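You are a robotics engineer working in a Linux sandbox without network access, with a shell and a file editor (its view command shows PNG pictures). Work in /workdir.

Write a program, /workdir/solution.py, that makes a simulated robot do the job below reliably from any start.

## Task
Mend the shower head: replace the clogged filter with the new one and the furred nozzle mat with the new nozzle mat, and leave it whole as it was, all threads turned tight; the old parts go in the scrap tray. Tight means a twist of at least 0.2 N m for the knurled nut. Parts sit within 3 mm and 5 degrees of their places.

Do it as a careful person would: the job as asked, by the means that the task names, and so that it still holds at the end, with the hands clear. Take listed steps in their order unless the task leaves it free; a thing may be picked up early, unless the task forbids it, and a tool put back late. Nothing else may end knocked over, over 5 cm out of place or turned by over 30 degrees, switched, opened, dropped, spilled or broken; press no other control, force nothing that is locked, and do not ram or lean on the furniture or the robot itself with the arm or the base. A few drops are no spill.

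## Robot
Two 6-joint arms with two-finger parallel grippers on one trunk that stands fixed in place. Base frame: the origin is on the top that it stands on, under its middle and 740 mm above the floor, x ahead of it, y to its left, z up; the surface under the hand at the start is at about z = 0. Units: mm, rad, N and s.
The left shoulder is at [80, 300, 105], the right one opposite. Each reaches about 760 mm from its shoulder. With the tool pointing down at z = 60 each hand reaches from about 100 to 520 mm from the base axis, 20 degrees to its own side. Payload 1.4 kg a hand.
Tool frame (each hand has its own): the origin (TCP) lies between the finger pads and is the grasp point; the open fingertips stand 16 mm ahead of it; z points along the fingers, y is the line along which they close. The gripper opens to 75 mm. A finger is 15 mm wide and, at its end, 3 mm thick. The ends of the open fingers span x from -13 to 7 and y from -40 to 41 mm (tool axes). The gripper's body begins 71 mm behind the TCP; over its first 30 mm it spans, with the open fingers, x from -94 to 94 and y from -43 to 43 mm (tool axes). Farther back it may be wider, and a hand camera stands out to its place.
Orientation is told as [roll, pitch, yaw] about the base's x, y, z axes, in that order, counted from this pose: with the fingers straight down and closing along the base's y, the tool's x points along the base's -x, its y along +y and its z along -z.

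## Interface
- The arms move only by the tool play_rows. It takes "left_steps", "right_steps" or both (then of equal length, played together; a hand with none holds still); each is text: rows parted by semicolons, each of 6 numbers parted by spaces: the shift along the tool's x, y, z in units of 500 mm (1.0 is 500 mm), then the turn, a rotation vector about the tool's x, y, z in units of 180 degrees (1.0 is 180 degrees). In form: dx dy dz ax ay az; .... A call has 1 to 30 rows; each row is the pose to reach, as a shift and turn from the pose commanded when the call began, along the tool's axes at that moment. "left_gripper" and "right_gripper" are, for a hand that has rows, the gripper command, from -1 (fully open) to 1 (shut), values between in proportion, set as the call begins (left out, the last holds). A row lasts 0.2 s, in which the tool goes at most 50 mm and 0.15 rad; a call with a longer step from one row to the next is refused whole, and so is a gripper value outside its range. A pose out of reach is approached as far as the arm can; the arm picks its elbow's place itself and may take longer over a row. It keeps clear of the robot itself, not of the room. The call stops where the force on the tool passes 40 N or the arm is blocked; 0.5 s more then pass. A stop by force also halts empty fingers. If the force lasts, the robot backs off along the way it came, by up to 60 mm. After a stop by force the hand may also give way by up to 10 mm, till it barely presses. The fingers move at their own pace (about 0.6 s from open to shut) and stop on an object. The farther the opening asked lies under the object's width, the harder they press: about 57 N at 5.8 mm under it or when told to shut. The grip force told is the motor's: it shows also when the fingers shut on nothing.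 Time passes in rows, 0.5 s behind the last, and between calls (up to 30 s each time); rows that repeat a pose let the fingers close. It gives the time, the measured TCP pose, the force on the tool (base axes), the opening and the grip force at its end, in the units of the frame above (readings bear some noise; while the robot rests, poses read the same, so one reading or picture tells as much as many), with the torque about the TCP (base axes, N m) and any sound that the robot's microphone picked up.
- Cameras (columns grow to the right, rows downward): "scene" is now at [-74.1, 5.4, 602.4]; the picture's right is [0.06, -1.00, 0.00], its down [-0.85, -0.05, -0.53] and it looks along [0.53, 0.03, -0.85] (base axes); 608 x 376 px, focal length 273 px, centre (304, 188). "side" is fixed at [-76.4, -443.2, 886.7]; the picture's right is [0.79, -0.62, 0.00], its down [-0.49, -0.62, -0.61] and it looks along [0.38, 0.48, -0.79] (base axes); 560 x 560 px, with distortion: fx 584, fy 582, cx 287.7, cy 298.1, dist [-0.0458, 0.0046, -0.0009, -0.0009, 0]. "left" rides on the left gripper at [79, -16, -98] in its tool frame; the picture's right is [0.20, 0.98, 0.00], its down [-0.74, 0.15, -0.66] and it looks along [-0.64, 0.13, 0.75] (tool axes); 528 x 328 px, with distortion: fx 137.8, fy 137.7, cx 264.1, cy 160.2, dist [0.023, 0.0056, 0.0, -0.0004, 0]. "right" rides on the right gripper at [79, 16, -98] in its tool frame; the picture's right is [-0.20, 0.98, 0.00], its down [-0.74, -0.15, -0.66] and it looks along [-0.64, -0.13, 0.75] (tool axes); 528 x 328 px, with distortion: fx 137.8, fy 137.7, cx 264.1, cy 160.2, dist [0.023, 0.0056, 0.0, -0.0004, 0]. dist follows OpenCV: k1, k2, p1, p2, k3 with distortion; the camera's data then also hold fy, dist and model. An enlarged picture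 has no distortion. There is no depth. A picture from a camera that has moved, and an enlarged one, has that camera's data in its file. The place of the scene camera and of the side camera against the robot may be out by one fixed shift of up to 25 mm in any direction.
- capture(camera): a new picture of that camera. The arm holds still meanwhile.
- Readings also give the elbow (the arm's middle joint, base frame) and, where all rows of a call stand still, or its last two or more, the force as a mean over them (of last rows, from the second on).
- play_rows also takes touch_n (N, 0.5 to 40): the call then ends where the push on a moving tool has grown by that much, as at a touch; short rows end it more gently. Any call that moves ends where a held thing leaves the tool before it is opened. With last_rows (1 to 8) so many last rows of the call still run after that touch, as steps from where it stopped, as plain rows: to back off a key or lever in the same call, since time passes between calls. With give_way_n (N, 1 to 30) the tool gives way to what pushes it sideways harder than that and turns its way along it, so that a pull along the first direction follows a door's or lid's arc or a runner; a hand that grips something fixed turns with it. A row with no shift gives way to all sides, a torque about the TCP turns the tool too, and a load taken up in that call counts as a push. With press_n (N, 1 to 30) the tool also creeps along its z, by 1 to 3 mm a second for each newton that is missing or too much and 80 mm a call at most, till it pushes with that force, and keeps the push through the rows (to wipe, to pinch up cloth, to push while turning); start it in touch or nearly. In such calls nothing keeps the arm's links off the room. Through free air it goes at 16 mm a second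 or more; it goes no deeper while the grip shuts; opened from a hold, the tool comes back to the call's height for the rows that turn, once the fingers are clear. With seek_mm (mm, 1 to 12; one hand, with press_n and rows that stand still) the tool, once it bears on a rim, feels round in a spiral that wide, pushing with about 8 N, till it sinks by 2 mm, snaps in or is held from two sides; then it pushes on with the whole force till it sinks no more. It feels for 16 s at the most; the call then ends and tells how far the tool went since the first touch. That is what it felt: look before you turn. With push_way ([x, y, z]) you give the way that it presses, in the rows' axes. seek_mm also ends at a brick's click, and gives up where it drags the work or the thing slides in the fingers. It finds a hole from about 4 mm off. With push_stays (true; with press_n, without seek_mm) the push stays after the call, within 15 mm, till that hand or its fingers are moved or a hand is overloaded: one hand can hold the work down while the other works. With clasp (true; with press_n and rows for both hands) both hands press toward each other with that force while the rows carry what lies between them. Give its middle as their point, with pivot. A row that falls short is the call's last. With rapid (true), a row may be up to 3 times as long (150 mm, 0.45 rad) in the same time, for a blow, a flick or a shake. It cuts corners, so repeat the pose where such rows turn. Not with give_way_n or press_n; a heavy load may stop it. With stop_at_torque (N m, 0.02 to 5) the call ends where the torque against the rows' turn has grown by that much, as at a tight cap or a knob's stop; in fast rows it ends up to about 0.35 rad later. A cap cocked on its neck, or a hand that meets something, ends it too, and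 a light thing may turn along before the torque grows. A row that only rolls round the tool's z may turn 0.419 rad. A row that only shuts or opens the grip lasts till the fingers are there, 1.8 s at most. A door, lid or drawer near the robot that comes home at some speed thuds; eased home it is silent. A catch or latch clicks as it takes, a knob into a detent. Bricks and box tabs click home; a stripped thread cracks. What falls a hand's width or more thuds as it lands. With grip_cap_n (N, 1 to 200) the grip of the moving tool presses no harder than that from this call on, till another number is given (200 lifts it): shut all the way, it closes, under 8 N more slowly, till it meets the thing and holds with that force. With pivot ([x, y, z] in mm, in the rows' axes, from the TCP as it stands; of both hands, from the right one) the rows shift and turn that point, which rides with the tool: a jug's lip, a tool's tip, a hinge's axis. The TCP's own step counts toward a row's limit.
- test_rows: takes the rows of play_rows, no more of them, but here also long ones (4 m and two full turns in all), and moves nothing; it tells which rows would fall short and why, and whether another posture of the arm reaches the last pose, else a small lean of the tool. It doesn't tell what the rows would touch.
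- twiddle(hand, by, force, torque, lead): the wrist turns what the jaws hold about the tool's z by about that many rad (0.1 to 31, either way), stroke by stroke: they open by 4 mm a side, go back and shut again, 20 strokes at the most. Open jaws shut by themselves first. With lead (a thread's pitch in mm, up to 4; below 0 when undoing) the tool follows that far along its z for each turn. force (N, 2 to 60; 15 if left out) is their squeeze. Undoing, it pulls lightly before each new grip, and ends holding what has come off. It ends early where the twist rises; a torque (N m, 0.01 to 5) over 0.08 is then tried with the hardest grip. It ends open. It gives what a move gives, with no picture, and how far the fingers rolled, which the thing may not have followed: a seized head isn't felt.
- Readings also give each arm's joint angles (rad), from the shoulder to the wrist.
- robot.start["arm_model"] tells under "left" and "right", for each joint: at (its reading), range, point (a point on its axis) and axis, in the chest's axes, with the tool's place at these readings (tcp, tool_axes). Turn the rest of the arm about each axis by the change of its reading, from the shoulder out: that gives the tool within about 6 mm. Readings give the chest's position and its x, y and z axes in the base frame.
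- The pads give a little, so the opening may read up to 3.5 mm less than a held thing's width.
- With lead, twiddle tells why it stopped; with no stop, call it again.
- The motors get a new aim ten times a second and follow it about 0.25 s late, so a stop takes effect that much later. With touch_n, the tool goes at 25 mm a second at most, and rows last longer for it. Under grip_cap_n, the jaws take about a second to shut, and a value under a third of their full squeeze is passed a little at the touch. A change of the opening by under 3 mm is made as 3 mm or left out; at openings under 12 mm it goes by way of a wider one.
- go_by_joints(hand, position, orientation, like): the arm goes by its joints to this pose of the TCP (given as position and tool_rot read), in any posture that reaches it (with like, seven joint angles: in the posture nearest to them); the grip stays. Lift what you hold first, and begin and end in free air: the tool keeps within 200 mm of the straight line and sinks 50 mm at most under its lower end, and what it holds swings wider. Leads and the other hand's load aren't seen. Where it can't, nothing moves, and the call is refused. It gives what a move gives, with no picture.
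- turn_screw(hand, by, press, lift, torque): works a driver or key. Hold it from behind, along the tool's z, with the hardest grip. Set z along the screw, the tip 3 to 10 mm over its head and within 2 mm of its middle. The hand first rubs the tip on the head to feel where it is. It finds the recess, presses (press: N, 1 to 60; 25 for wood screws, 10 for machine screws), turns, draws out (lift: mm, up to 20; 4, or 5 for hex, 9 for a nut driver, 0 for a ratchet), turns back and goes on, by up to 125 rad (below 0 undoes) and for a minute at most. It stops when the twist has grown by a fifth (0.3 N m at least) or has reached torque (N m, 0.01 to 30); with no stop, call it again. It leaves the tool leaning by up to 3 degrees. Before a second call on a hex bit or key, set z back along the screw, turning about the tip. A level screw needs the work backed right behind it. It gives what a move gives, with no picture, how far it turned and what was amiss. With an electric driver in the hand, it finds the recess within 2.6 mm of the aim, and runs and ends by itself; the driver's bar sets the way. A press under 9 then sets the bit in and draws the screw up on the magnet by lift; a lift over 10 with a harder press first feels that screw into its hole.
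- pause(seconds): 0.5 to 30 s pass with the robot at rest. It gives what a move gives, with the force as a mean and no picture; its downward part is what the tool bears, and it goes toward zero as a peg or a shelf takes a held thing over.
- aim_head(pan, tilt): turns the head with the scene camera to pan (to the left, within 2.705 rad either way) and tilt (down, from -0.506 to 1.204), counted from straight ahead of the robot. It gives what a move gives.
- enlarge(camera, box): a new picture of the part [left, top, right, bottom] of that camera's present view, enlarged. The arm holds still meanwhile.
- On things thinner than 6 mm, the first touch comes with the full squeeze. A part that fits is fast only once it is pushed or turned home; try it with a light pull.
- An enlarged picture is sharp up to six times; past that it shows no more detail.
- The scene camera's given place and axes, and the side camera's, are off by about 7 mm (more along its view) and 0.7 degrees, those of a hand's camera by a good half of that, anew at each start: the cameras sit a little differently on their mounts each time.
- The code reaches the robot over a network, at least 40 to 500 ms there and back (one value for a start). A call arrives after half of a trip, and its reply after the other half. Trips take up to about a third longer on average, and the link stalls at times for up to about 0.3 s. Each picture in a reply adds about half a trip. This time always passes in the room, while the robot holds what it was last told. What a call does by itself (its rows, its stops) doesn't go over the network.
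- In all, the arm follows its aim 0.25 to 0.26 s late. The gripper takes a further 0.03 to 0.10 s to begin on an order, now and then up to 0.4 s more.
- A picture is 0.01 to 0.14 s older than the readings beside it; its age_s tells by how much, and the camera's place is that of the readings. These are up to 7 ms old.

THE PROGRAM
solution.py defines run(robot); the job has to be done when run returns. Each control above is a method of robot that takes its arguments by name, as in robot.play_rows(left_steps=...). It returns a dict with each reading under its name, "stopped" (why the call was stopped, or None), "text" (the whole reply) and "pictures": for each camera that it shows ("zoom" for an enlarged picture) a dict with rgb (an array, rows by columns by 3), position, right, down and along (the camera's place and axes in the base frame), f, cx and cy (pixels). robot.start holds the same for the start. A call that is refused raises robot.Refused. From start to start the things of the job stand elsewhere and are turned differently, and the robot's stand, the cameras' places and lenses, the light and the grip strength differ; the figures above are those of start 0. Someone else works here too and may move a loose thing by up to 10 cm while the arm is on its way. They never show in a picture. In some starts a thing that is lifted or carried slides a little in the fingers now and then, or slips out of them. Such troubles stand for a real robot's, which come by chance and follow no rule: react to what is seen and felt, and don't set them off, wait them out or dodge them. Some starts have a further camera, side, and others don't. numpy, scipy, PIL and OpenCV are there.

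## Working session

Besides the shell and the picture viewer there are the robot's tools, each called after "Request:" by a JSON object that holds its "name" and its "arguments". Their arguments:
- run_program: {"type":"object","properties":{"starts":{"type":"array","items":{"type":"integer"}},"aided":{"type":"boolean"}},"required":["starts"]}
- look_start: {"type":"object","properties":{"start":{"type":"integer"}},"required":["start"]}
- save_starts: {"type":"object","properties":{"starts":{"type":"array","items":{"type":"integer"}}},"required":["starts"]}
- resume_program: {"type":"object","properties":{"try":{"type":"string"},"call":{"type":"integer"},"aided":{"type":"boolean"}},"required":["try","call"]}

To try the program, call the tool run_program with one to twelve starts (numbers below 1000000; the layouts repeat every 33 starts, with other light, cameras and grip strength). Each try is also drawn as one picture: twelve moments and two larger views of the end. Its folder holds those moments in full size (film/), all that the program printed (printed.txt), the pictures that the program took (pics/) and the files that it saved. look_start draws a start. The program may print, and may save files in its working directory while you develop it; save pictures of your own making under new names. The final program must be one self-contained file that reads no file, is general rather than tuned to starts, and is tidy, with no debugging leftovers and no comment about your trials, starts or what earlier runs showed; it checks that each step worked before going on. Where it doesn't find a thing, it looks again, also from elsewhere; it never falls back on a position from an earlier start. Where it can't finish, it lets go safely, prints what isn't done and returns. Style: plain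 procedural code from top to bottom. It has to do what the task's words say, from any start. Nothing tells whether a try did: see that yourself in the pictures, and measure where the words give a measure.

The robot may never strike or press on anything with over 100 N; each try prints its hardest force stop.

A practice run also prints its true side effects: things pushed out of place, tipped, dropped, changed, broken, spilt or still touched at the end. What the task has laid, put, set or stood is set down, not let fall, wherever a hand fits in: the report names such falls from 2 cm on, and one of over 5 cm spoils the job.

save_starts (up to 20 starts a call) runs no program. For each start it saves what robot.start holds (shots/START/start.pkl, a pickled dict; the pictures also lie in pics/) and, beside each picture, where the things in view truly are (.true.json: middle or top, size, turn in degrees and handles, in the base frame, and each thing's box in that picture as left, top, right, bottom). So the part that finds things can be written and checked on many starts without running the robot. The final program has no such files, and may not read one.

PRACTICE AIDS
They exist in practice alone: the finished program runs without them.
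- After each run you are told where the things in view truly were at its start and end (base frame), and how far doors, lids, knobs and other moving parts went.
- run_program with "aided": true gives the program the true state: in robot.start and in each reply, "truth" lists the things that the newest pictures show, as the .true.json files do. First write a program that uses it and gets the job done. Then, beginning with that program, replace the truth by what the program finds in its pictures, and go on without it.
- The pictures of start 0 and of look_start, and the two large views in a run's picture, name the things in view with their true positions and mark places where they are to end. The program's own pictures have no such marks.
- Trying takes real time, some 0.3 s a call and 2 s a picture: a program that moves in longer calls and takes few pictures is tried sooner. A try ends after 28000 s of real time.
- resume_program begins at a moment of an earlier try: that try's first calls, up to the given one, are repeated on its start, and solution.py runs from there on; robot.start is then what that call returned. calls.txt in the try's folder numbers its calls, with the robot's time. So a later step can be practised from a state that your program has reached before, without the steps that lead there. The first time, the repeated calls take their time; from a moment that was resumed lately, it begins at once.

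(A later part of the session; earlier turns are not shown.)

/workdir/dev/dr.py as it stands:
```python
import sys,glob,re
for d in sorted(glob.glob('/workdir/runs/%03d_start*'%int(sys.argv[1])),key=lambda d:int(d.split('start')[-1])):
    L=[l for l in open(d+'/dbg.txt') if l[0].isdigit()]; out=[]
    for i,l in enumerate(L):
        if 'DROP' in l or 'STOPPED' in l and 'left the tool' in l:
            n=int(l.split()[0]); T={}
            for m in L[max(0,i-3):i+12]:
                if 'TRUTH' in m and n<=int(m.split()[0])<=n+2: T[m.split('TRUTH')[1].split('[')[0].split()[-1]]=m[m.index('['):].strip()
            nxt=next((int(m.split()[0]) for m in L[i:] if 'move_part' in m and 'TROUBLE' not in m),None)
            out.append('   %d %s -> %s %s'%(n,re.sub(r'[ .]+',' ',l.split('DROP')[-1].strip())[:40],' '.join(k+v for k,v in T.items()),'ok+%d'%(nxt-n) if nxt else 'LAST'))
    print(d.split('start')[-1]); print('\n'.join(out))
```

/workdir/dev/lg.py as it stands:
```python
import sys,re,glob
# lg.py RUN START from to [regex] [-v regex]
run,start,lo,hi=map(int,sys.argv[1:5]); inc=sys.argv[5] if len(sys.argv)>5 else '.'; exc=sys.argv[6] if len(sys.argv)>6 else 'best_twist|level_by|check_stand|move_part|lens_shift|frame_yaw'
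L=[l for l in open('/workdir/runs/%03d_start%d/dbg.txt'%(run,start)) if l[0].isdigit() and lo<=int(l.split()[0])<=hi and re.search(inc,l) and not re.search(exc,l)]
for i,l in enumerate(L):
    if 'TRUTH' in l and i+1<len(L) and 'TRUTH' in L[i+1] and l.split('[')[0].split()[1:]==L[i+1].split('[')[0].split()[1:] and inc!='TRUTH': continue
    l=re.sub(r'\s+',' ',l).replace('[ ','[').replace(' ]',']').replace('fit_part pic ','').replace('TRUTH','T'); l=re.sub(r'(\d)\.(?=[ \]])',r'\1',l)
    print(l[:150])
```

```bash
cd /workdir/dev && python3 dr.py 38 | cut -c1-150; for s in 12 1 11 15 18 9; do echo "== $s"; grep -h "TROUBLE\|STOPPED" ../runs/038_start$s/dbg.txt | sed 's/  */ /g' | awk '{n=$1; $1=""; sub(/ [LR] .*TROUBLE/,":"); print n,$0}' | cut -c1-100 | head -12; done; python3 - <<'EOF'
import cv2,numpy as np
L=[]
for s in (12,1,11,15,18):
    im=cv2.imread('/workdir/runs/038_start%d/film.png'%s); L.append(cv2.resize(im[600:1000,:640],None,fx=.75,fy=.75))
L.append(L[0]*0)
cv2.imwrite('/workdir/pics/m.png',np.vstack([np.hstack(L[:3]),np.hstack(L[3:])]))
EOF
```

```text
1
   167 frame [303 -48 177 ] -> frame[218, -204, 12, -28, 0] mat[294, -29, 86, -94, 0] tray[237, -202, 13, -117, 0] LAST
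2
   172 frame [ 98 -118 180 ] -> frame[114, -115, 102, 76, 14] mat[113, -117, 85, 79, 0] ok+75
   260 old mat [ 139 -122 171 ] -> mat[252, -151, 9, 61, 2] ok+26
   303 frame [ 249 -456 19 ] -> frame[260, -456, 8, -35, 0] ok+85
   401 old filter [ 138 -121 173 ] -> filter[98, -149, 78, 116, 165] ok+87
   505 new filter [ -6 -129 191 ] -> filter[0, -126, 5, -106, 0] ok+67
7
   196 old mat [ 282 -183 128 ] -> mat[298, -178, 32, -111, 20] ok+83
   293 old filter [258 -95 130 ] -> filter[245, -65, 73, 127, 180] ok+106
   427 new filter [ 78 -117 59 ] -> filter[91, -110, 5, -21, 0] ok+52
   641 nut [ 257 -273 44 ] -> nut[273, -267, 15, -4, 0] LAST
9
   227 old filter [ 291 -166 120 ] -> filter[290, -167, 12, -111, 0] ok+43
   301 new filter [262 51 130 ] -> filter[319, 72, 5, 112, 0] ok+166
   523 frame [388 209 189 ] -> frame[401, 201, 8, -46, 0] ok+45
11
   171 frame [ 332 -364 123 ] -> frame[326, -351, 21, -67, 13] ok+72
   256 old mat [ 394 -268 184 ] -> mat[407, -322, 18, -152, 169] tray[499, -409, 13, -70, 0] LAST
12

15
   154 nut [ 348 -230 123 ] -> nut[330, -226, 13, 158, 27] frame[298, -171, 89, -88, 0] mat[297, -171, 85, -83, 0] LAST
18
   168 frame [274 98 139 ] -> frame[278, 113, 89, -92, 0] mat[274, 80, 85, -92, 0] ok+73
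   290 old filter [274 65 137 ] -> filter[269, 39, 88, 156, 90] LAST
== 12
153  take_off: the fingers do not get the nut
175  pick_up: the nut is not where it was thought to be
222  find (nut) TROUBLE found no nut
267  find (nut) TROUBLE found no nut
312  find (nut) TROUBLE found no nut
346  pick_up: the nut is not where it was thought to be
392  find (nut) TROUBLE found no nut
437  find (nut) TROUBLE found no nut
482  find (nut) TROUBLE found no nut
527  find (nut) TROUBLE found no nut
== 1
169  go_over: dropped
196  pick_up: the frame is not where it was thought to be
242  find (frame) TROUBLE found no frame
287  find (frame) TROUBLE found no frame
332  find (frame) TROUBLE found no frame
377  find (frame) TROUBLE found no frame
422  find (frame) TROUBLE found no frame
467  find (frame) TROUBLE found no frame
512  find (frame) TROUBLE found no frame
557  find (frame) TROUBLE found no frame
== 11
173  go_over: dropped
258  go_over: dropped
285  grasp: the fingers did not get the old mat
302  settle: something is in the right hand's way
324  grasp: the fingers did not get the old mat
348  grasp: the fingers did not get the old mat
375  grasp: the fingers did not get the old mat
394  grasp: the fingers did not get the old mat
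414  grasp: the fingers did not get the old mat
438  grasp: the fingers did not get the old mat
455  settle: something is in the right hand's way
== 15
156  go_over: dropped
184  pick_up: the nut is not where it was thought to be
216  pick_up: the nut is not where it was thought to be
255  settle: something is in the right hand's way
282  grasp_tumbled_nut: the fingers did not get the nut
314  grasp_tumbled_nut: the fingers did not get the nut
343  grasp_tumbled_nut: the fingers did not get the nut
357  settle: something is in the right hand's way
383  grasp_tumbled_nut: the fingers did not get the nut
418  grasp_tumbled_nut: the fingers did not get the nut
== 18
170  go_over: dropped
292  go_over: dropped
339  pick_up: the old filter is not where it was thought to be
384  settle: something is in the right hand's way
418  pick_up: the old filter is not where it was thought to be
441  pick_up: the old filter is not where it was thought to be
487  find (old filter) TROUBLE found no old filter
509  pick_up: the old filter is not where it was thought to be
551  settle: something is in the right hand's way
584  pick_up: the old filter is not where it was thought to be
602  settle: something is in the right hand's way
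== 9
229  go_over: dropped
283  pick_up: the new filter is not where it was thought to be
303  mount: dropped
345  STOPPED stopped in row 5 (left hand): the force on the tool passed its limit at 44 N (the readi
345  settle: the left arm came to a halt: stopped in row 5 (left hand): the force on the tool passed
376  pick_up: the new filter is not where it was thought to be
525  mount: dropped
662  STOPPED stopped in row 21 (left hand): the torque grew by the amount asked; the commanded pose 
662  roll: the left arm came to a halt: stopped in row 21 (left hand): the torque grew by the amount
668  STOPPED stopped in row 3 (left hand): the torque grew by the amount asked; the commanded pose i
668  roll: the left arm came to a halt: stopped in row 3 (left hand): the torque grew by the amount 
```

View /workdir/pics/m.png

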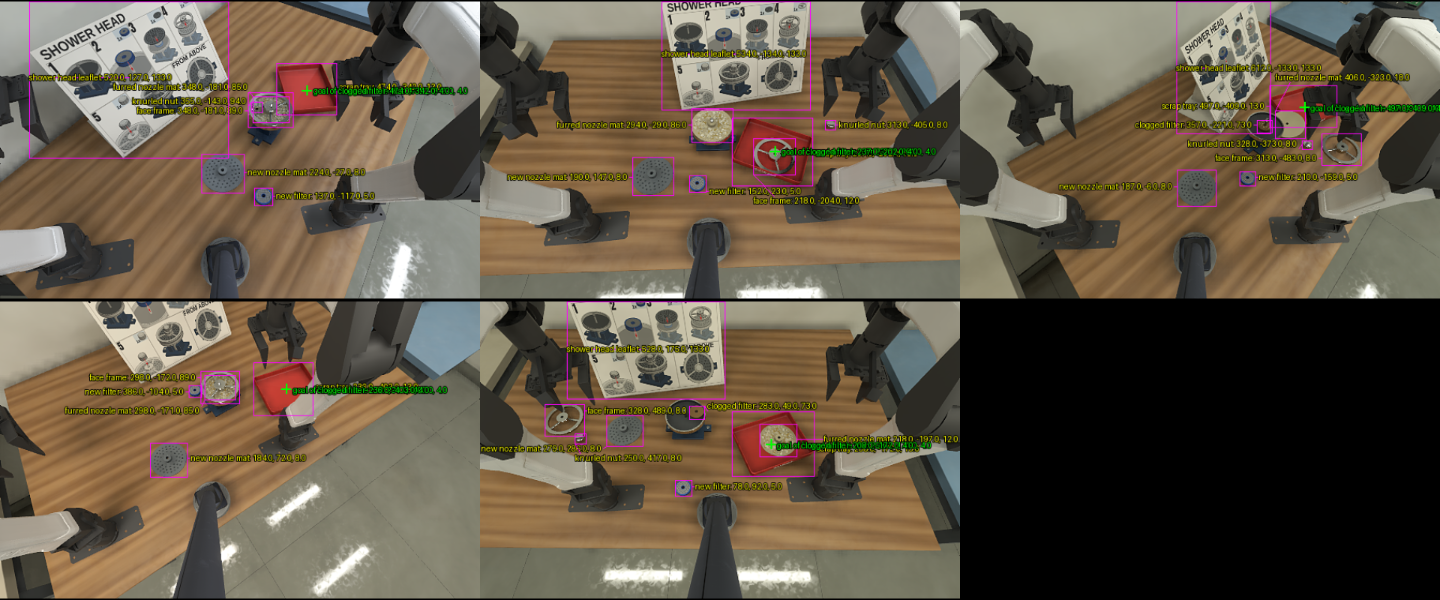

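```bash
cd /workdir/dev && python3 lg.py 38 12 100 176 "" "rated|go_over|level_by| 4 0 ->|new " | cut -c1-140 | head -80
```

```text
101 roll R (1.49 -1.50) (103.23 103.26) -> at[372.2 -177.8 98.8] F[4 2 1] Tz0.03 o49.6 g0 
102 settle R [371.5 -178.3 99.9] -1.50 1.20 -> at[371.5 -178.3 101.4] F[0 0 1] Tz0.01 o49.6 g0 
104 T knurled nut [348, -181, 110, -113, 0] 
104 roll R (-1.50 1.50) (103.26 103.86) -> at[372.7 -177.3 101.9] F[1 2 2] Tz-0.06 o25.7 g53 
106 comes_off R -> False at[372.6 -177.3 102] F[2 1 3] Tz-0.01 o25.7 g53 
108 roll R (1.49 -1.50) (105.17 103.80) -> at[372.3 -177.5 99.4] F[3 1 0] Tz0.03 o49.9 g0 
109 settle R [371.5 -178.3 100.5] -1.50 1.20 -> at[371.7 -179.4 100.7] F[2 2 2] Tz-0.01 o49.9 g0 
111 T knurled nut [348, -181, 110, 58, 0] 
111 roll R (-1.50 1.50) (103.80 104.39) -> at[372.1 -176.3 101] F[6 3 3] Tz-0.04 o26.0 g54 
113 comes_off R -> False at[372 -176.6 101] F[1 1 2] Tz0.04 o26.0 g53 
115 roll R (1.49 -1.50) (104.42 104.33) -> at[371.5 -177.8 99.6] F[0 -1 -1] Tz0.02 o49.9 g0 
117 settle R [371.5 -178.3 101] -1.50 1.20 -> at[371.9 -178.5 102.2] F[-0 0 -0] Tz0.01 o49.9 g0 
119 T knurled nut [348, -181, 111, -131, 0] 
119 roll R (-1.50 1.50) (104.33 104.93) -> at[372.9 -177.9 102.9] F[3 3 3] Tz-0.07 o25.7 g53 
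121 comes_off R -> False at[372.4 -177.3 102.8] F[1 1 2] Tz0.01 o25.7 g53 
123 roll R (1.49 -1.50) (105.44 104.87) -> at[372.3 -177.1 100.4] F[4 2 -0] Tz0.01 o49.6 g0 
124 settle R [371.5 -178.3 101.5] -1.50 1.20 -> at[372.5 -178.7 102.5] F[0 -0 -0] Tz-0.01 o49.6 g0 
126 T knurled nut [348, -181, 111, 40, 0] 
126 roll R (-1.50 1.50) (104.87 105.47) -> at[372.4 -177.6 102.9] F[-2 -1 -0] Tz-0.09 o25.7 g53 
128 comes_off R -> False at[372.4 -176.9 103.1] F[0 0 1] Tz-0.04 o25.7 g53 
130 roll R (1.49 -1.50) (105.95 105.41) -> at[371.7 -177.8 100.9] F[3 2 1] Tz-0.02 o49.9 g0 
131 settle R [371.5 -178.3 102.1] -1.50 1.20 -> at[370.7 -177.8 101.6] F[-4 -0 -2] Tz0.01 o49.9 g0 
133 T knurled nut [348, -181, 112, -150, 0] 
133 roll R (-1.50 1.50) (105.41 106.01) -> at[372.6 -177.5 102.5] F[3 3 2] Tz-0.06 o25.7 g53 
135 T knurled nut [348, -181, 112, -149, 0] 
135 comes_off R -> False at[372.4 -177.7 102.2] F[2 0 2] Tz-0.08 o25.7 g53 
136 T knurled nut [348, -181, 112, -150, 0] 
137 roll R (1.49 -1.50) (105.06 105.95) -> at[372.3 -177.7 101.5] F[-2 2 -2] Tz0.04 o49.6 g0 
138 settle R [371.5 -178.3 102.6] -1.50 1.20 -> at[371 -178.1 102.7] F[-0 0 -1] Tz0.03 o49.6 g0 
140 T knurled nut [348, -180, 112, 22, 0] 
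140 roll R (-1.50 1.50) (105.95 106.54) -> at[373.2 -178.7 103.4] F[0 0 -0] Tz-0.03 o25.7 g53 
142 T knurled nut [349, -180, 115, 22, 0] 
142 comes_off R -> False at[374 -177.7 106] F[2 2 4] Tz0.02 o25.7 g54 
144 T knurled nut [355, -143, 94, -111, 85] 
144 roll R (1.50 -1.50) (109.34 106.48) -> at[372.3 -177.3 102.3] F[1 0 0] Tz0.02 o49.9 g0 
145 settle R [371.5 -178.3 103.1] -1.50 1.20 -> at[371.8 -177.8 103.5] F[3 2 0] Tz-0.02 o49.9 g0 
148 settle R [371.5 -178.3 100.1] -1.50 1.20 -> at[371.5 -177.6 99.8] F[-3 -2 -1] Tz0.01 o49.9 g0 
151 settle R [371.5 -178.3 97.1] -1.50 1.20 -> at[372.2 -177.7 96.5] F[1 1 -0] Tz-0.02 o49.9 g0 
153 take_off R nut TROUBLE the fingers do not get the nut 
153 recover nut 
153 check_stand R 
160 choose_taker R nut -> R 
160 pick_up R nut 
164 nut [372.8 -178.6 4] 60 8 -> fit[328.4 -137.5 -21.8] tilt[1.3 1.6] 0.00 
164 fit_lying_nut pic [372.8 -178.6 4] 60 -> fit[319.7 -176.5 0] tilt[0 0] 0.21 
165 nut [371.9 -178.7 84.8] 60 8 -> fit[370.5 -171.1 87.4] tilt[2.7 -1] 0.44 
169 nut [372.8 -178.6 4] 60 8 -> fit[326.1 -130.6 -20.1] tilt[0.5 0.6] 0.00 
169 fit_lying_nut pic [372.8 -178.6 4] 60 -> fit[347.9 -211.9 0] tilt[0 0] 0.24 
170 nut [373 -178.6 85.4] 60 8 -> fit[330.3 -188.8 98.2] tilt[-1.7 -1.3] 0.37 
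174 nut [372.8 -178.6 4] 60 8 -> fit[419.2 -214.6 -36.9] tilt[0.3 -2.6] 0.00 
174 fit_lying_nut pic [372.8 -178.6 4] 60 -> fit[431.3 -153 0] tilt[0 0] 0.44 
175 nut [373 -177 84.1] 60 8 -> fit[371.6 -184.3 82.8] tilt[-6.1 3.2] 0.41 
175 pick_up R nut TROUBLE the nut is not where it was thought to be 
175 recover nut 
175 find (nut) 
```

```bash
cd /workdir/dev; ls; cat build.sh; wc -l p1_motion.py p2_vision.py p3_job.py; cat ed.py
```

```text
S.py
S_run035.py
__pycache__
all4.npy
bak1
build.sh
d1.py
d2.py
d3.py
dr.py
e1.py
e10.py
e11.py
e12.py
e13.py
e14.py
e2.py
e3.py
e4.py
e5.py
e6.py
e7.py
e8.py
e9.py
ed.py
exp.py
hook.py
ident.py
kin.py
lay.py
lf.py
lg.py
lib.py
mont.py
p1_motion.py
p2_vision.py
p3_job.py
pc.py
plot.py
sm.py
t1.py
t10.py
t11.py
t12.py
t13.py
t14.py
t15.py
t2.py
t20.py
t21.py
t22.py
t23.py
t24.py
t3.py
t30.py
t31.py
t32.py
t33.py
t34.py
t35.py
t36.py
t37.py
t38.py
t39.py
t4.py
t40.py
t41.py
t42.py
t43.py
t44.py
t5.py
t50.py
t51.py
t52.py
t53.py
t54.py
t6.py
t7.py
t8.py
t9.py
vis.py
x1.py
x2.py
x3.py
x4.py
x5.py
cd /workdir/dev
if [ "$1" = final ]; then cat p1_motion.py p2_vision.py p3_job.py > ../solution.py; else cat p1_motion.py p2_vision.py p3_job.py $1 hook.py > ../solution.py; fi
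cat p1_motion.py p2_vision.py p3_job.py > S.py; cd ..; python3 -c "import solution"; wc -l dev/S.py
  286 p1_motion.py
  330 p2_vision.py
  923 p3_job.py
 1539 total
import re
def sub(f,a,b,n=1):
    s=open('/workdir/dev/'+f).read(); assert s.count(a)>=1,('missing',f,a[:60]); assert n==0 or s.count(a)==n,('count',s.count(a),a[:60]); open('/workdir/dev/'+f,'w').write(s.replace(a,b))
def fn(f,name,new):
    s=open('/workdir/dev/'+f).read(); m=re.search(r'^def %s\(.*?(?=\n\n\n|\n*\Z)'%name,s,re.S|re.M); assert m,name
    open('/workdir/dev/'+f,'w').write(s[:m.start()]+new.strip('\n')+s[m.end():] if new else s[:m.start()]+s[m.end()+3:])
M,V,J='p1_motion.py','p2_vision.py','p3_job.py'
```

```bash
cd /workdir/dev; cat p1_motion.py
```

```text
"""Mend the shower head: swap its filter and nozzle mat, refit the frame, tighten the nut.

Lengths are in mm and angles in rad. The place of a part is the middle of its underside.
"""
import re

import cv2
import numpy as np
from scipy.optimize import least_squares
from scipy.signal import fftconvolve

UP = np.array([0.0, 0.0, 1.0])
FINGERTIPS = np.array([0.5, 0.0, 16.0])
SHAKE = 0.012 * np.array([1, 1, 0, 1, 2, 2, 2])
REACH = 470.0
CARRY_HEIGHT = 45.0
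WORK_TWIST = 1.2
LEANS = (0.0, 0.2, -0.2, 0.4, -0.4)
MOST_LEAN = 0.62
STROKE = 1.5
# Points on one side of the hand: tool x, distance out from the finger's pad, height over the fingertips.
FINGER_OUTLINE = ((6, 3, 0), (-5, 3, 0), (8, 7, 20), (-24, 6, 20), (8, 12, 41), (-18, 12, 41), (-45, 8, 41),
                  (9, 20, 62), (-25, 18, 62), (-60, 14, 62), (10, 25, 76), (-35, 24, 76), (-75, 20, 76))
BODY_OUTLINE = ((-94, 43, 87), (-94, 0, 87), (-50, 43, 87), (94, 28, 95), (65, 28, 95), (94, 0, 95))

STUD_TOP, STUD_SHOULDER = 107.5, 97.0
PITCH = 1.25
TIGHT = 0.3
TRAY_HALF = np.array([100.0, 80.0])
TRAY_FLOOR, TRAY_RIM = 4.0, 25.0
ASKEW = [(tilt * np.cos(way), tilt * np.sin(way), 0) for tilt in np.arange(0.2, 1.1, 0.2) for way in np.arange(0, 6.2, 0.2 / tilt)]
NOZZLE_RINGS = ((26, 12), (35, 18), (44, 24))
# Clear edges of each thing: radius, and height over its underside.
CIRCLES = {
    "head": ((60, 6.5), (50, 6.5)),
    "frame": ((60, 6.5), (50, 6.5), (17.5, 16), (4.6, 16)),
    "mat": ((57, 3), (11.9, 15), (4.4, 15)),
    "filter": ((22, 10), (19, 10), (5.4, 10)),
    "upturned filter": ((22, 10), (5.4, 10)),
    "bowl": ((58, 10), (54, 10)),
    "nut": ((13.6, 13.5),),
    "bore": ((4.2, 0),),
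}
SEAT = {"bowl": 68.0, "filter": 68.0, "mat": 78.0, "frame": 81.0, "head": 81.0, "nut": 97.0}
SEAT_PLAY = {"filter": 5.0, "mat": 4.0, "frame": 2.2}
GRIP_WIDTH = {"filter": 43.0, "mat": 23.0, "frame": 35.0, "nut": 26.5}
GRIP_HEIGHT = {"filter": 2.0, "mat": 5.5, "frame": 8.5, "nut": 2.5}
HOLE_HEIGHT = {"filter": 0.0, "mat": 0.0, "frame": 12.0, "nut": 0.0}
# Bounds on each thing's warmth of colour, counted from the table's.
WARMTH = {"head": (-0.55, -0.1), "new mat": (-0.8, -0.48), "old mat": (-0.48, -0.1), "new filter": (-1.2, -0.45),
          "old filter": (-0.35, 0.4), "frame": (-1.2, 0.4)}
NEW_IF_COOLER = {"mat": -0.41, "filter": -0.25}


class Trouble(Exception):
    """A step that could not be brought to its end."""


# ---------------------------------------------------------------- arm geometry

def turn(vector):
    return cv2.Rodrigues(np.array(vector, float))[0]


def turn_between(start, end):
    """Rotation vector, in base axes, that takes one orientation to another."""
    m = end @ start.T
    sine = np.array([m[2, 1] - m[1, 2], m[0, 2] - m[2, 0], m[1, 0] - m[0, 1]]) / 2
    size = np.linalg.norm(sine) + 1e-12
    return sine / size * np.arctan2(size, (np.trace(m) - 1) / 2)


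def pointing_down(yaw):
    return turn(yaw * UP) @ np.diag([-1.0, 1.0, -1.0])


def lean_of(axis, tool_axes):
    """The turn from the tool's z toward the downward axis of a held part, as far as the hand may lean."""
    down = -axis @ tool_axes
    way = np.arctan2(down[1], down[0])
    return turn(ring(min(np.arctan2(np.hypot(*down[:2]), down[2]), MOST_LEAN), 0, way + np.pi / 2))


def wrapped(angle, period=2 * np.pi):
    return (angle + period / 2) % period - period / 2


def polar(arm, place):
    """Distance and bearing of a place from the arm's first joint."""
    d = np.asarray(place)[..., :2] - arm["foot"]
    return np.hypot(d[..., 0], d[..., 1]), np.arctan2(d[..., 1], d[..., 0])


def chain(arm, joints):
    """Tool place, tool axes, joint axes and joint points for these joint angles."""
    model = arm["model"]
    rotation, shift, axes, points = np.eye(3), arm["chest"], [], []
    for axis, point, angle in zip(model["axis"], model["point"], joints - model["at"]):
        axes.append(rotation @ axis)
        points.append(rotation @ point + shift)
        step = turn(axis * angle)
        shift = shift + rotation @ (point - step @ point)
        rotation = rotation @ step
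    return rotation @ model["tcp"] + shift, rotation @ model["tool_axes"].T, np.array(axes), np.array(points)


def solve(arm, place, axes, tip, joints, low=-np.inf, high=np.inf):
    """Joint angles that put a tool point at a place; at a joint's limit the tool leans."""
    for _ in range(60):
        tcp, now, joint_axes, points = chain(arm, joints)
        at = tcp + now @ tip
        error = np.r_[place - at, 15 * turn_between(now, axes)]
        jacobian = np.r_[np.cross(joint_axes, at - points).T, 15 * joint_axes.T]
        for _ in range(2):
            step = np.linalg.solve(jacobian.T @ jacobian + np.eye(7), jacobian.T @ error)
            jacobian[:, (joints >= high) & (step > 0) | (joints <= low) & (step < 0)] = 0
        largest = np.abs(step).max()
        joints = np.clip(joints + step / max(1, largest / 0.3), low, high)
        if largest < 2e-5:
            break
    return joints


def posture(arm, place, twist, near=None):
    """Joint readings at which the fingertips, or the held part, stand level at a place.

    The twist is the hand's yaw counted from the arm's own bearing."""
    bearing = polar(arm, place)[1]
    if near is None:
        near = arm["model"]["at"] * [0, 1, 1, 1, 1, 1, 0] + [bearing, 0, 0, 0, 0, 0, -twist]
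    low, high = arm["model"]["range"].T + [np.maximum(arm["slack"], 0), np.minimum(arm["slack"], 0)]
    margin = 0.03 * (high > low)
    axes = pointing_down(bearing + twist) @ arm["lean"].T
    return solve(arm, place, axes, arm["tip"], near + arm["slack"], low + margin, high - margin) - arm["slack"]


def read_pose(arm):
    roll, pitch, yaw = reading(arm, "tool_rot")
    axes = turn([0, 0, yaw]) @ turn([0, pitch, 0]) @ turn([roll, 0, 0]) @ pointing_down(0)
    return reading(arm, "position"), axes


def read_joints(arm):
    return solve(arm, *read_pose(arm), np.zeros(3), reading(arm, "joint angles"))


def hand_pose(arm):
    """Tool place and axes, with the known error of the joint readings taken out."""
    return chain(arm, read_joints(arm) + arm["slack"])[:2]


def tip_place(arm):
    tcp, axes = hand_pose(arm)
    return tcp + axes @ arm["tip"]


def hand_yaw(arm):
    axes = hand_pose(arm)[1]
    return np.arctan2(-axes[0, 1], axes[1, 1])


def hand_twist(arm):
    return wrapped(hand_yaw(arm) - polar(arm, tip_place(arm))[1])


# ---------------------------------------------------------------- moving

def make_arm(robot, hand):
    model = {key: np.array(value, float) for key, value in robot.start["arm_model"][hand].items()}
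    left, _, right = np.linalg.svd(model["tool_axes"])
    model["tool_axes"] = left @ right
    arm = dict(robot=robot, hand=hand, model=model, reply=robot.start, foot=model["point"][0, :2],
               chest=np.array(robot.start["chest position"]), slack=np.zeros(7), lens=np.zeros(3),
               side=np.sign(model["point"][0, 1]), tip=FINGERTIPS, lean=np.eye(3), spin=0.0,
               held=None, level=True, stand=None, parked=False)
    arm["aim"], arm["joints"] = read_pose(arm), read_joints(arm)
    tcp, axes = arm["aim"]
    arm["camera"] = moved(prepared(robot.start["pictures"][hand]), axes.T, -tcp @ axes)
    return arm


def reading(arm, name):
    return np.array(arm["reply"][arm["hand"] + "_" + name], float)


def rows_text(arm, poses):
    start, axes = arm["aim"]
    rows = [np.r_[(p - start) @ axes / 500, turn_between(axes, r) @ axes / np.pi] for p, r in poses]
    return ";".join(" ".join("%.7f" % v for v in row) for row in rows)


def in_reach(arm, postures):
    """Whether the arm can run through these postures without meeting the robot."""
    poses = [chain(arm, postures[int(k)])[:2] for k in np.linspace(0, len(postures) - 1, 30).round()]
    return "fall short" not in arm["robot"].test_rows(**{arm["hand"] + "_steps": rows_text(arm, poses)})["text"]


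def play(arm, postures, opening=None, **limits):
    """Run the arm through these postures, a row each, or more where the step is long."""
    poses, arm["parked"] = [arm["aim"]], False
    for joints in postures:
        (start, start_axes), (end, end_axes) = poses[-1], chain(arm, joints)[:2]
        swing = turn_between(start_axes, end_axes)
        count = int(max(np.linalg.norm(end - start) / 40, np.linalg.norm(swing) / 0.145)) + 1
        poses += [(start + (end - start) * k / count, turn(swing * k / count) @ start_axes)
                  for k in range(1, count + 1)]
    for first in range(1, len(poses), 30):
        batch = poses[first:first + 30]
        order = {arm["hand"] + "_steps": rows_text(arm, batch), **limits}
        if opening is not None:
            order[arm["hand"] + "_gripper"] = 1 - opening / 37.5
        reply = arm["reply"] = arm["robot"].play_rows(**order)
        arm["aim"], arm["joints"] = batch[-1], postures[-1]
        short = re.search(r"out of reach.*?row (\d+)", reply["text"])
        if reply["stopped"] or short:
            arm["aim"], arm["joints"] = read_pose(arm) if reply["stopped"] else batch[int(short[1]) - 1], read_joints(arm)
            raise Trouble("the %s arm came to a halt: %s" % (arm["hand"], reply["stopped"] or "out of reach"))


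def set_fingers(arm, opening):
    play(arm, [arm["joints"]] * 2, opening)


def along(arm, places, twists):
    """Postures for a run of places and twists."""
    postures = [arm["joints"]]
    for place, twist in zip(places, np.broadcast_to(twists, len(places))):
        postures.append(posture(arm, place, twist, postures[-1]))
    return postures[1:]


def shaken(joints, rows=8):
    """A dying shake about a posture: it leaves no joint stuck short of its aim."""
    return [joints + SHAKE * (-1) ** k * (1 - k / rows) for k in range(rows + 1)]


def glide(arm, place, twist, pace=20.0):
    """Go straight to a place, so many mm a row."""
    start, start_twist = tip_place(arm), hand_twist(arm)
    count = int(max(np.linalg.norm(place - start) / pace, abs(twist - start_twist) / 0.13)) + 2
    play(arm, along(arm, np.linspace(start, place, count)[1:], np.linspace(start_twist, twist, count)[1:]))


def settle(arm, place, twist, within=0.6):
    """Come to rest at a place near by. A lasting miss is put down to the aim and taken out of it."""
    joints, before = posture(arm, place, twist, arm["joints"]), np.inf
    for _ in range(4):
        play(arm, [joints] + shaken(joints))
        miss = place - tip_place(arm)
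        (aim, aim_axes), (tcp, axes) = arm["aim"], read_pose(arm)
        if np.linalg.norm(miss * [1, 1, 0.3]) < within:
            return
        if np.linalg.norm(miss) > max(4.5, 0.7 * before):
            raise Trouble("something is in the %s hand's way" % arm["hand"])
        before = np.linalg.norm(miss)
        share = 0.8 if before > 2.5 else 0.4
        arm["aim"] = aim + share * (tcp - aim), turn(share * turn_between(aim_axes, axes)) @ aim_axes


def sink(arm, aim, twist, lowest):
    """Lower the hand till something bears it or it is at the lowest height; gives its height."""
    height = tip_place(arm)[2]
    while height > lowest and aim[2] > lowest - 12:
        play(arm, along(arm, aim - np.outer([1, 2, 3], UP), twist))
        aim, before, height = aim - 3 * UP, height, tip_place(arm)[2]
        if before - height < 1 and height - aim[2] > 4.5 or height - aim[2] > 10:
            play(arm, along(arm, [np.r_[aim[:2], height - 1]], twist))
            break
    return height


def rub(arm, aim, twist):
    """Rub to and fro through a place, in one direction after another."""
    rows = np.arange(25)
    play(arm, along(arm, aim + ring(6 * np.sin(rows * np.pi / 2), 0, rows // 4 * 2.0), twist))


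def work_down(arm, aim, twist, lowest):
    """Lower the held part to below a height, rubbing it past each edge that it catches on; gives its height."""
    heights = [np.inf, np.inf]
    while True:
        heights.append(sink(arm, aim, twist, lowest - 7))
        if heights[-1] < lowest or heights[-3] - heights[-1] < 1.2:
            return heights[-1]
        rub(arm, np.r_[aim[:2], heights[-1] - 3], twist)
        aim = np.r_[aim[:2], tip_place(arm)[2] - 1]
```

```bash
cd /workdir/dev; cat p2_vision.py
```

```text
# ---------------------------------------------------------------- pictures

def project(picture, points):
    """Pixel column and row of points, in a picture without distortion."""
    d = np.asarray(points, float) - picture["position"]
    depth = np.maximum(d @ picture["along"], 1.0)
    return np.stack([picture["cx"] - 0.5 + picture["f"] * (d @ picture["right"]) / depth,
                     picture["cy"] - 0.5 + picture["f"] * (d @ picture["down"]) / depth], -1)


def sight_lines(picture, pixels):
    x, y = np.moveaxis((pixels + 0.5 - [picture["cx"], picture["cy"]]) / picture["f"], -1, 0)
    return picture["along"] + x[..., None] * picture["right"] + y[..., None] * picture["down"]


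def sample(image, pixels):
    pixels = np.clip(pixels, -9, 9999).astype(np.float32)
    return cv2.remap(image, pixels[..., 0], pixels[..., 1], cv2.INTER_LINEAR, borderValue=(np.nan,) * 3)


def prepared(picture):
    """The picture with its tones: shade, warmth and greenness, the last two free of shadows."""
    picture = {key: np.array(picture[key]) for key in ("rgb", "position", "right", "down", "along", "f", "cx", "cy")}
    red, green, blue = np.moveaxis(np.log(cv2.GaussianBlur(picture["rgb"].astype(np.float32), (0, 0), 0.7) + 15), -1, 0)
    picture["tones"] = np.dstack([(red + green + blue) / 6, red - blue, 2 * green - red - blue])
    return picture


def moved(picture, rotation, shift):
    """The picture with its camera turned and shifted."""
    turned = {key: rotation @ picture[key] for key in ("right", "down", "along")}
    return {**picture, **turned, "position": rotation @ picture["position"] + shift}


def hand_picture(arm, place=None, radius=0.0):
    """What the hand's camera sees within a radius of a place, or all that it sees."""
    (tcp, axes), (read_tcp, read_axes) = hand_pose(arm), read_pose(arm)
    size = np.array(arm["camera"]["rgb"].shape[1::-1])
    low, high = np.zeros(2), size
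    if place is not None:
        pixels = project(arm["camera"], (place + ring(radius, 8, np.arange(0, 6.3, 0.2)) - tcp) @ axes - arm["lens"])
        low = np.clip(pixels.min(0), 0, size - 60)
        high = np.clip(pixels.max(0), low + 60, size)
    reply = arm["robot"].enlarge(camera=arm["hand"], box=[int(v) for v in (*low, *high)])
    rotation = axes @ read_axes.T
    return moved(prepared(reply["pictures"]["zoom"]), rotation, tcp + axes @ arm["lens"] - rotation @ read_tcp)


def blank_out(picture, place, radius):
    """Take a round part out of the picture's tones."""
    outline = project(picture, place + ring(radius + 5, 5, np.arange(0, 6.2, 0.2)))
    cv2.fillConvexPoly(picture["tones"], np.clip(outline, -9999, 9999).astype(np.int32), (np.nan,) * 3)


def colours(picture, points):
    """Tones at these points, counted from the tone of the table's wood in that picture."""
    tones = picture["tones"].reshape(-1, 3)
    wooden = tones[(tones[:, 1] > 0.3) & (tones[:, 2] > -0.25)]
    return sample(picture["tones"], project(picture, points)) - np.nanmedian(wooden if len(wooden) else tones, 0)


def is_wood(colour):
    return (colour[..., 1] > -0.25) & (colour[..., 2] > -0.3)


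def is_red(colour):
    return (colour[..., 1] > -0.25) & (colour[..., 2] < -0.45)


def grid(middle, half, step):
    ticks = np.arange(-int(half / step), int(half / step) + 1) * step
    x, y = np.meshgrid(ticks, ticks)
    return np.dstack([x, y, 0 * x]) + middle


def ring(radius, height, angles):
    return np.stack(np.broadcast_arrays(radius * np.cos(angles), radius * np.sin(angles), height), -1)


# ---------------------------------------------------------------- round parts

def roundness(picture, part, middle, half, step):
    """For each place of a level grid, how well the edges there follow the part's circles."""
    total, weights = 0.0, 0.0
    for radius, height in CIRCLES[part]:
        if radius < 3 * step:
            continue
        kernel = grid(0, radius + 2 * step, step) @ [1, 1j, 0]
        band = np.maximum(0, 1 - np.abs(np.abs(kernel) - radius) / step)
        wide = (int(half / step) + len(band) // 2 + 0.5) * step
        flat = cv2.GaussianBlur(sample(picture["tones"], project(picture, grid(middle + height * UP, wide, step))), (0, 0), 1)
        slope = np.nan_to_num(np.gradient(flat, axis=1) + 1j * np.gradient(flat, axis=0))
        edges = (slope ** 2).sum(-1) / ((np.abs(slope) ** 2).sum(-1) + 0.03 ** 2)
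        match = fftconvolve(edges, band * np.exp(-2j * np.angle(kernel)) / band.sum(), "valid").real
        total, weights = total + match * radius ** 0.5, weights + radius ** 0.5
    return total / weights


def peaks(score, count, apart):
    tops = np.argwhere(score >= cv2.dilate(score, np.ones((apart, apart))))
    return sorted(map(tuple, tops), key=lambda at: -score[at])[:count]


def edge_lines(picture, radius, height, place, axes, width):
    """Sight lines through the clearest edge within a width of a circle, all the way round."""
    offsets = np.linspace(-width, width, 41)
    angles = np.linspace(0, 2 * np.pi, int(20 * radius ** 0.5), endpoint=False)
    pixels = project(picture, place + ring(radius + offsets, height, angles[:, None]) @ axes.T)
    across = pixels[:, -1:] - pixels[:, :1]
    across /= np.linalg.norm(across, axis=-1, keepdims=True) + 1e-9
    jump = sample(picture["tones"], pixels + across) - sample(picture["tones"], pixels - across)
    jump = np.nan_to_num(np.linalg.norm(jump, axis=-1))
    crest = (jump[:, 1:-1] >= jump[:, :-2]) & (jump[:, 1:-1] >= jump[:, 2:]) & (jump[:, 1:-1] > 0.05)
    best = (crest * (jump * np.exp(-(offsets / width) ** 2))[:, 1:-1]).argmax(1) + 1
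    return sight_lines(picture, pixels[np.arange(len(angles)), best][crest.any(1)]), len(angles)


def fit_circles(picture, part, place, axes, widths):
    """Fit the part's circles to the picture: its place, its axes and the share of edge found."""
    circles = CIRCLES[part]
    pose = np.r_[place, 0, 0]

    def misses(pose):
        now = turn([*pose[3:], 0]) @ axes
        eye, result = (picture["position"] - pose[:3]) @ now, []
        for (radius, height), (lines, _) in zip(circles, found):
            lines = lines @ now
            points = eye + lines * (height - eye[2]) / lines[:, 2:]
            result.append(np.hypot(points[:, 0], points[:, 1]) - radius)
        return np.concatenate(result)

    def cost(pose):
        miss = misses(pose) / (width / 5)
        return np.r_[np.sign(miss) * np.sqrt(np.log1p(miss ** 2)), pose[3:] / 0.04]

    for width in widths:
        found = [edge_lines(picture, *circle, pose[:3], turn([*pose[3:], 0]) @ axes, width) for circle in circles]
        pose = least_squares(cost, pose, x_scale=[1, 1, 1, 0.02, 0.02], max_nfev=15).x
    share = (np.abs(misses(pose)) < widths[-1] / 3).sum() / sum(count for _, count in found)
    return dict(kind=part, place=pose[:3], axes=turn([*pose[3:], 0]) @ axes, share=share, picture=picture)


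def fit_part(picture, part, guess, half, depth, tilts=((0, 0, 0),)):
    """The best fit of the part within half across and depth up or down of a guess, near one of these tilts."""
    starts, step, radius = [], 1.0 if len(tilts) == 1 else 1.5, CIRCLES[part][0][0]
    for tilt in tilts:
        axes = turn(tilt)
        middle = guess + 0.8 * radius * np.hypot(*axes[:2, 2]) * UP
        righted = moved(picture, axes.T, -middle @ axes)
        for rise in np.arange(-depth, depth + 1, 4.0 * step):
            score = roundness(righted, part, rise * UP, half, step)
            starts += [(score[at], middle + axes @ grid(rise * UP, half, step)[at], axes) for at in peaks(score, 3, 5)]
    starts.sort(key=lambda start: -start[0])
    fits = []
    for _, place, axes in starts[:min(4 + len(tilts), 40)]:
        fits.append(fit_circles(picture, part, place, axes, (3 * step, 2.5 * step, 2, 1.5, 1, 1)))
        if np.linalg.norm(fits[-1]["place"] - place) > min(20, 0.6 * radius):
            fits[-1]["share"] = 0.0
    return max(fits, key=lambda fit: fit["share"])


def fit_any_way(picture, part, guess, half, depth):
    """Fit a part: level if it seems so, else askew or, a filter, by its plain underside."""
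    fit = fit_part(picture, part, guess, half, depth)
    if fit["share"] < 0.55 and part in SEAT_PLAY:
        askew = fit_part(picture, part, guess, half, 1.5 * depth + 12, ASKEW)
        if askew["share"] > max(0.38, fit["share"] + 0.03):
            fit = askew
    if fit["share"] < 0.5 and part == "filter":
        upturned = fit_part(picture, "upturned filter", guess, half, depth)
        if upturned["share"] > 0.5:
            fit = upturned
    return fit


def face_warmth(fit):
    radius, height = CIRCLES[fit["kind"]][0]
    face = ring(radius * np.array([[0.45], [0.6], [0.75]]), height, np.arange(0, 6.28, 0.15))
    return np.median(np.nan_to_num(colours(fit["picture"], fit["place"] + face @ fit["axes"].T)[..., 1]))


def round_shades(fit, radii, height, angles):
    points = fit["place"] + ring(np.array(radii)[:, None], height, angles) @ fit["axes"].T
    return sample(fit["picture"]["tones"], project(fit["picture"], points))


def mat_yaw(fit):
    """Direction of a straight row of nozzles, which comes again every sixth of a turn."""
    angles = np.radians(np.arange(0, 360, 0.5))
    score = np.zeros(len(angles))
    for radius, count in NOZZLE_RINGS:
        shade = round_shades(fit, radius + np.arange(-2, 2.1, 0.5), 5.0, angles)[..., 0].mean(0)
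        beside = round_shades(fit, [radius - 4.5, radius + 4.5], 5.0, angles)[..., 0].mean(0)
        wave = np.clip(np.nan_to_num(shade - beside), -0.15, 0.15) @ np.exp(-1j * count * angles)
        score += (wave * np.exp(1j * count * angles)).real
    return angles[score.argmin()]


def frame_yaw(fit):
    """Direction of one of the frame's three spokes."""
    angles, radii = np.radians(np.arange(0, 360, 0.5)), np.arange(26, 48, 0.5)
    tones = round_shades(fit, radii, 6.0, angles)
    across = (np.roll(tones, -1, 1) - np.roll(tones, 1, 1)) / (2 * angles[1] * radii[:, None, None])
    across, outward = (across ** 2).sum(-1), (np.gradient(tones, 0.5, axis=0) ** 2).sum(-1)
    edges = np.nan_to_num((across - outward) / (across + outward + 0.06 ** 2))
    score = sum(np.roll(row, side * round(2.0 / radius / angles[1])) for row, radius in zip(edges, radii) for side in (-1, 1))
    score = sum(np.roll(score, k) for k in range(-2, 3))
    return angles[score.reshape(3, -1).sum(0).argmax()]


# ---------------------------------------------------------------- a nut that has tumbled

def glint(picture, middle, half, step):
    """For each place of a level grid, how much it looks like a lone small piece of bright metal."""
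    colour = colours(picture, grid(middle + 18 * UP, half + 30, step))
    metal = (colour[..., 0] > -0.2) & (colour[..., 1] > -1.0) & (colour[..., 1] < -0.25)
    distance = np.abs(grid(0, 30, step) @ [1, 1j, 0])
    inner, outer = distance < 10, (distance > 21) & (distance < 30)
    return (fftconvolve(metal, inner / inner.sum(), "valid")
            - fftconvolve(~(is_wood(colour) | is_red(colour)), 1.5 * outer / outer.sum(), "valid"))


def fit_lying_nut(picture, guess, half):
    """A nut on its side: the place on the table under it, and the way of its ribs toward the camera."""
    guess = guess * [1, 1, 0]
    score = glint(picture, guess, half, 1.0)
    points = grid(guess, half, 1.0)
    place = points.reshape(-1, 3)[score.argmax()]
    place = points[(score > score.max() - 0.15) & (np.linalg.norm(points - place, axis=-1) < 12)].mean(0)
    shade = sample(picture["tones"], project(picture, grid(place + 20 * UP, 9, 0.25)))[..., 0]
    fine = np.nan_to_num(shade - cv2.GaussianBlur(shade, (0, 0), 2))
    slope, box = np.gradient(fine, axis=1) + 1j * np.gradient(fine, axis=0), np.ones((5, 5)) / 25
    ribs = fftconvolve(slope ** 2, box, "same") / (fftconvolve(np.abs(slope) ** 2, box, "same") + 0.004 ** 2)
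    way = ring(1, 0, np.angle(-ribs.sum()) / 2)
    way *= np.sign(way @ (picture["position"] - place))
    return dict(kind="lying nut", place=place, axes=np.eye(3), share=score.max(), picture=picture, way=way)


def shows_bore(fit):
    """Whether a nut on its side has its hole toward the camera."""
    axes, face = turn(np.cross(UP, fit["way"]) * np.pi / 2), fit["place"] + 13 * UP + 7 * fit["way"]
    return roundness(moved(fit["picture"], axes.T, -face @ axes), "bore", np.zeros(3), 10, 0.4).max() > 0.5


def is_upturned(fit):
    """Whether a level nut shows its dark, flat face in place of its bright cap."""
    face = fit["place"] + ring(np.arange(6, 13)[:, None], 13.5, np.arange(0, 6.28, 0.1))
    return (colours(fit["picture"], face)[..., 0] < -0.25).mean() > 0.4


# ---------------------------------------------------------------- the tray

def tray_gap(points, middle, yaw):
    """How far points lie outside the tray's outline; below zero inside it."""
    return (np.abs((points - middle) @ turn(yaw * UP))[..., :2] - TRAY_HALF).max(-1)


def fit_tray(picture, guess, half, rises, yaws):
    """The red rectangle nearest to a guess: the middle of its foot and the way of its long side, or None."""
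    best, near = None, grid(0, 140, 4.0)
    for rise in rises:
        points = grid(guess + rise * UP, half, 4.0)
        colour = colours(picture, points + (TRAY_RIM - 2) * UP)
        red = is_red(colour)
        if red.sum() < 250:
            continue
        doubt = 0.1 * np.linalg.norm((points - guess) * [1, 1, 3], axis=-1) / half
        for yaw in yaws:
            gap = tray_gap(near, 0, yaw)
            inside = np.clip(0.5 - gap / 6, 0, 1)
            score = fftconvolve(red, inside, "same") - fftconvolve(is_wood(colour), inside * (gap > -12), "same")
            score = score / red.sum() - doubt
            if score.max() > (best["score"] if best else 0.55):
                best = dict(score=score.max(), place=points.reshape(-1, 3)[score.argmax()], yaw=yaw)
    return best


# ---------------------------------------------------------------- the hands' cameras

def fingertip_pixels(grey, behind):
    """The topmost pixel of each dark shape that reaches into the picture from below."""
    darker = grey < 0.88 * behind
    if not darker.any():
        return []
    finger = darker & (grey < (behind + np.median(grey[darker])) / 2)
    finger = cv2.morphologyEx(finger.astype(np.uint8), cv2.MORPH_OPEN, np.ones((3, 3)))
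    count, labels, stats, _ = cv2.connectedComponentsWithStats(finger)
    tips = []
    for label in range(1, count):
        top, area = stats[label, [cv2.CC_STAT_TOP, cv2.CC_STAT_AREA]]
        if area > 500:
            tips.append([np.nonzero(labels[top:top + 6] == label)[1].mean(), top - 0.5])
    return tips


def lens_shift(shots):
    """How far a hand camera sits from its given place, from the fingertips in its pictures."""
    greys = [cv2.GaussianBlur(picture["rgb"].mean(2), (0, 0), 1) for picture, _, _ in shots]
    seen = [np.reshape(fingertip_pixels(grey, np.max(greys, 0)) or [-999, -999], (-1, 2)) for grey in greys]

    def misses(shift):
        result = []
        for (picture, (tcp, axes), opening), pixels in zip(shots, seen):
            for side in (-1, 1):
                offsets = project(picture, tcp + axes @ ([6, side * (opening / 2 + 1.65), 15.5] - shift)) - pixels
                result.append(min(offsets, key=np.linalg.norm))
        return np.ravel(result)

    fits = [least_squares(misses, [x, y, 0.0], loss="cauchy", f_scale=2) for x in (-6, 0, 6) for y in (-5, 0, 5)]
    best = min(fits, key=lambda fit: fit.cost)
    agreeing = (np.linalg.norm(best.fun.reshape(-1, 2), axis=1) < 2.5).sum()
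    return best.x if agreeing >= 2 * len(shots) - 1 and np.abs(best.x).max() < 15 else None


def calibrate_camera(arm):
    """Find the camera's true seat; against a dark ground the hand turns and tries again."""
    for twist in (0.0, -0.8, 0.8, -1.6, 1.6):
        glide(arm, tip_place(arm), twist * arm["side"])
        shots = []
        for opening in (26, 45, 75):
            set_fingers(arm, opening)
            picture = arm["robot"].enlarge(camera=arm["hand"], box=[205, 96, 323, 169])["pictures"]["zoom"]
            shots.append((prepared(picture), read_pose(arm), reading(arm, "opening")))
        shift = lens_shift(shots)
        if shift is not None:
            arm["lens"] = shift
            return
    raise Trouble("the %s camera does not show the fingertips" % arm["hand"])
```

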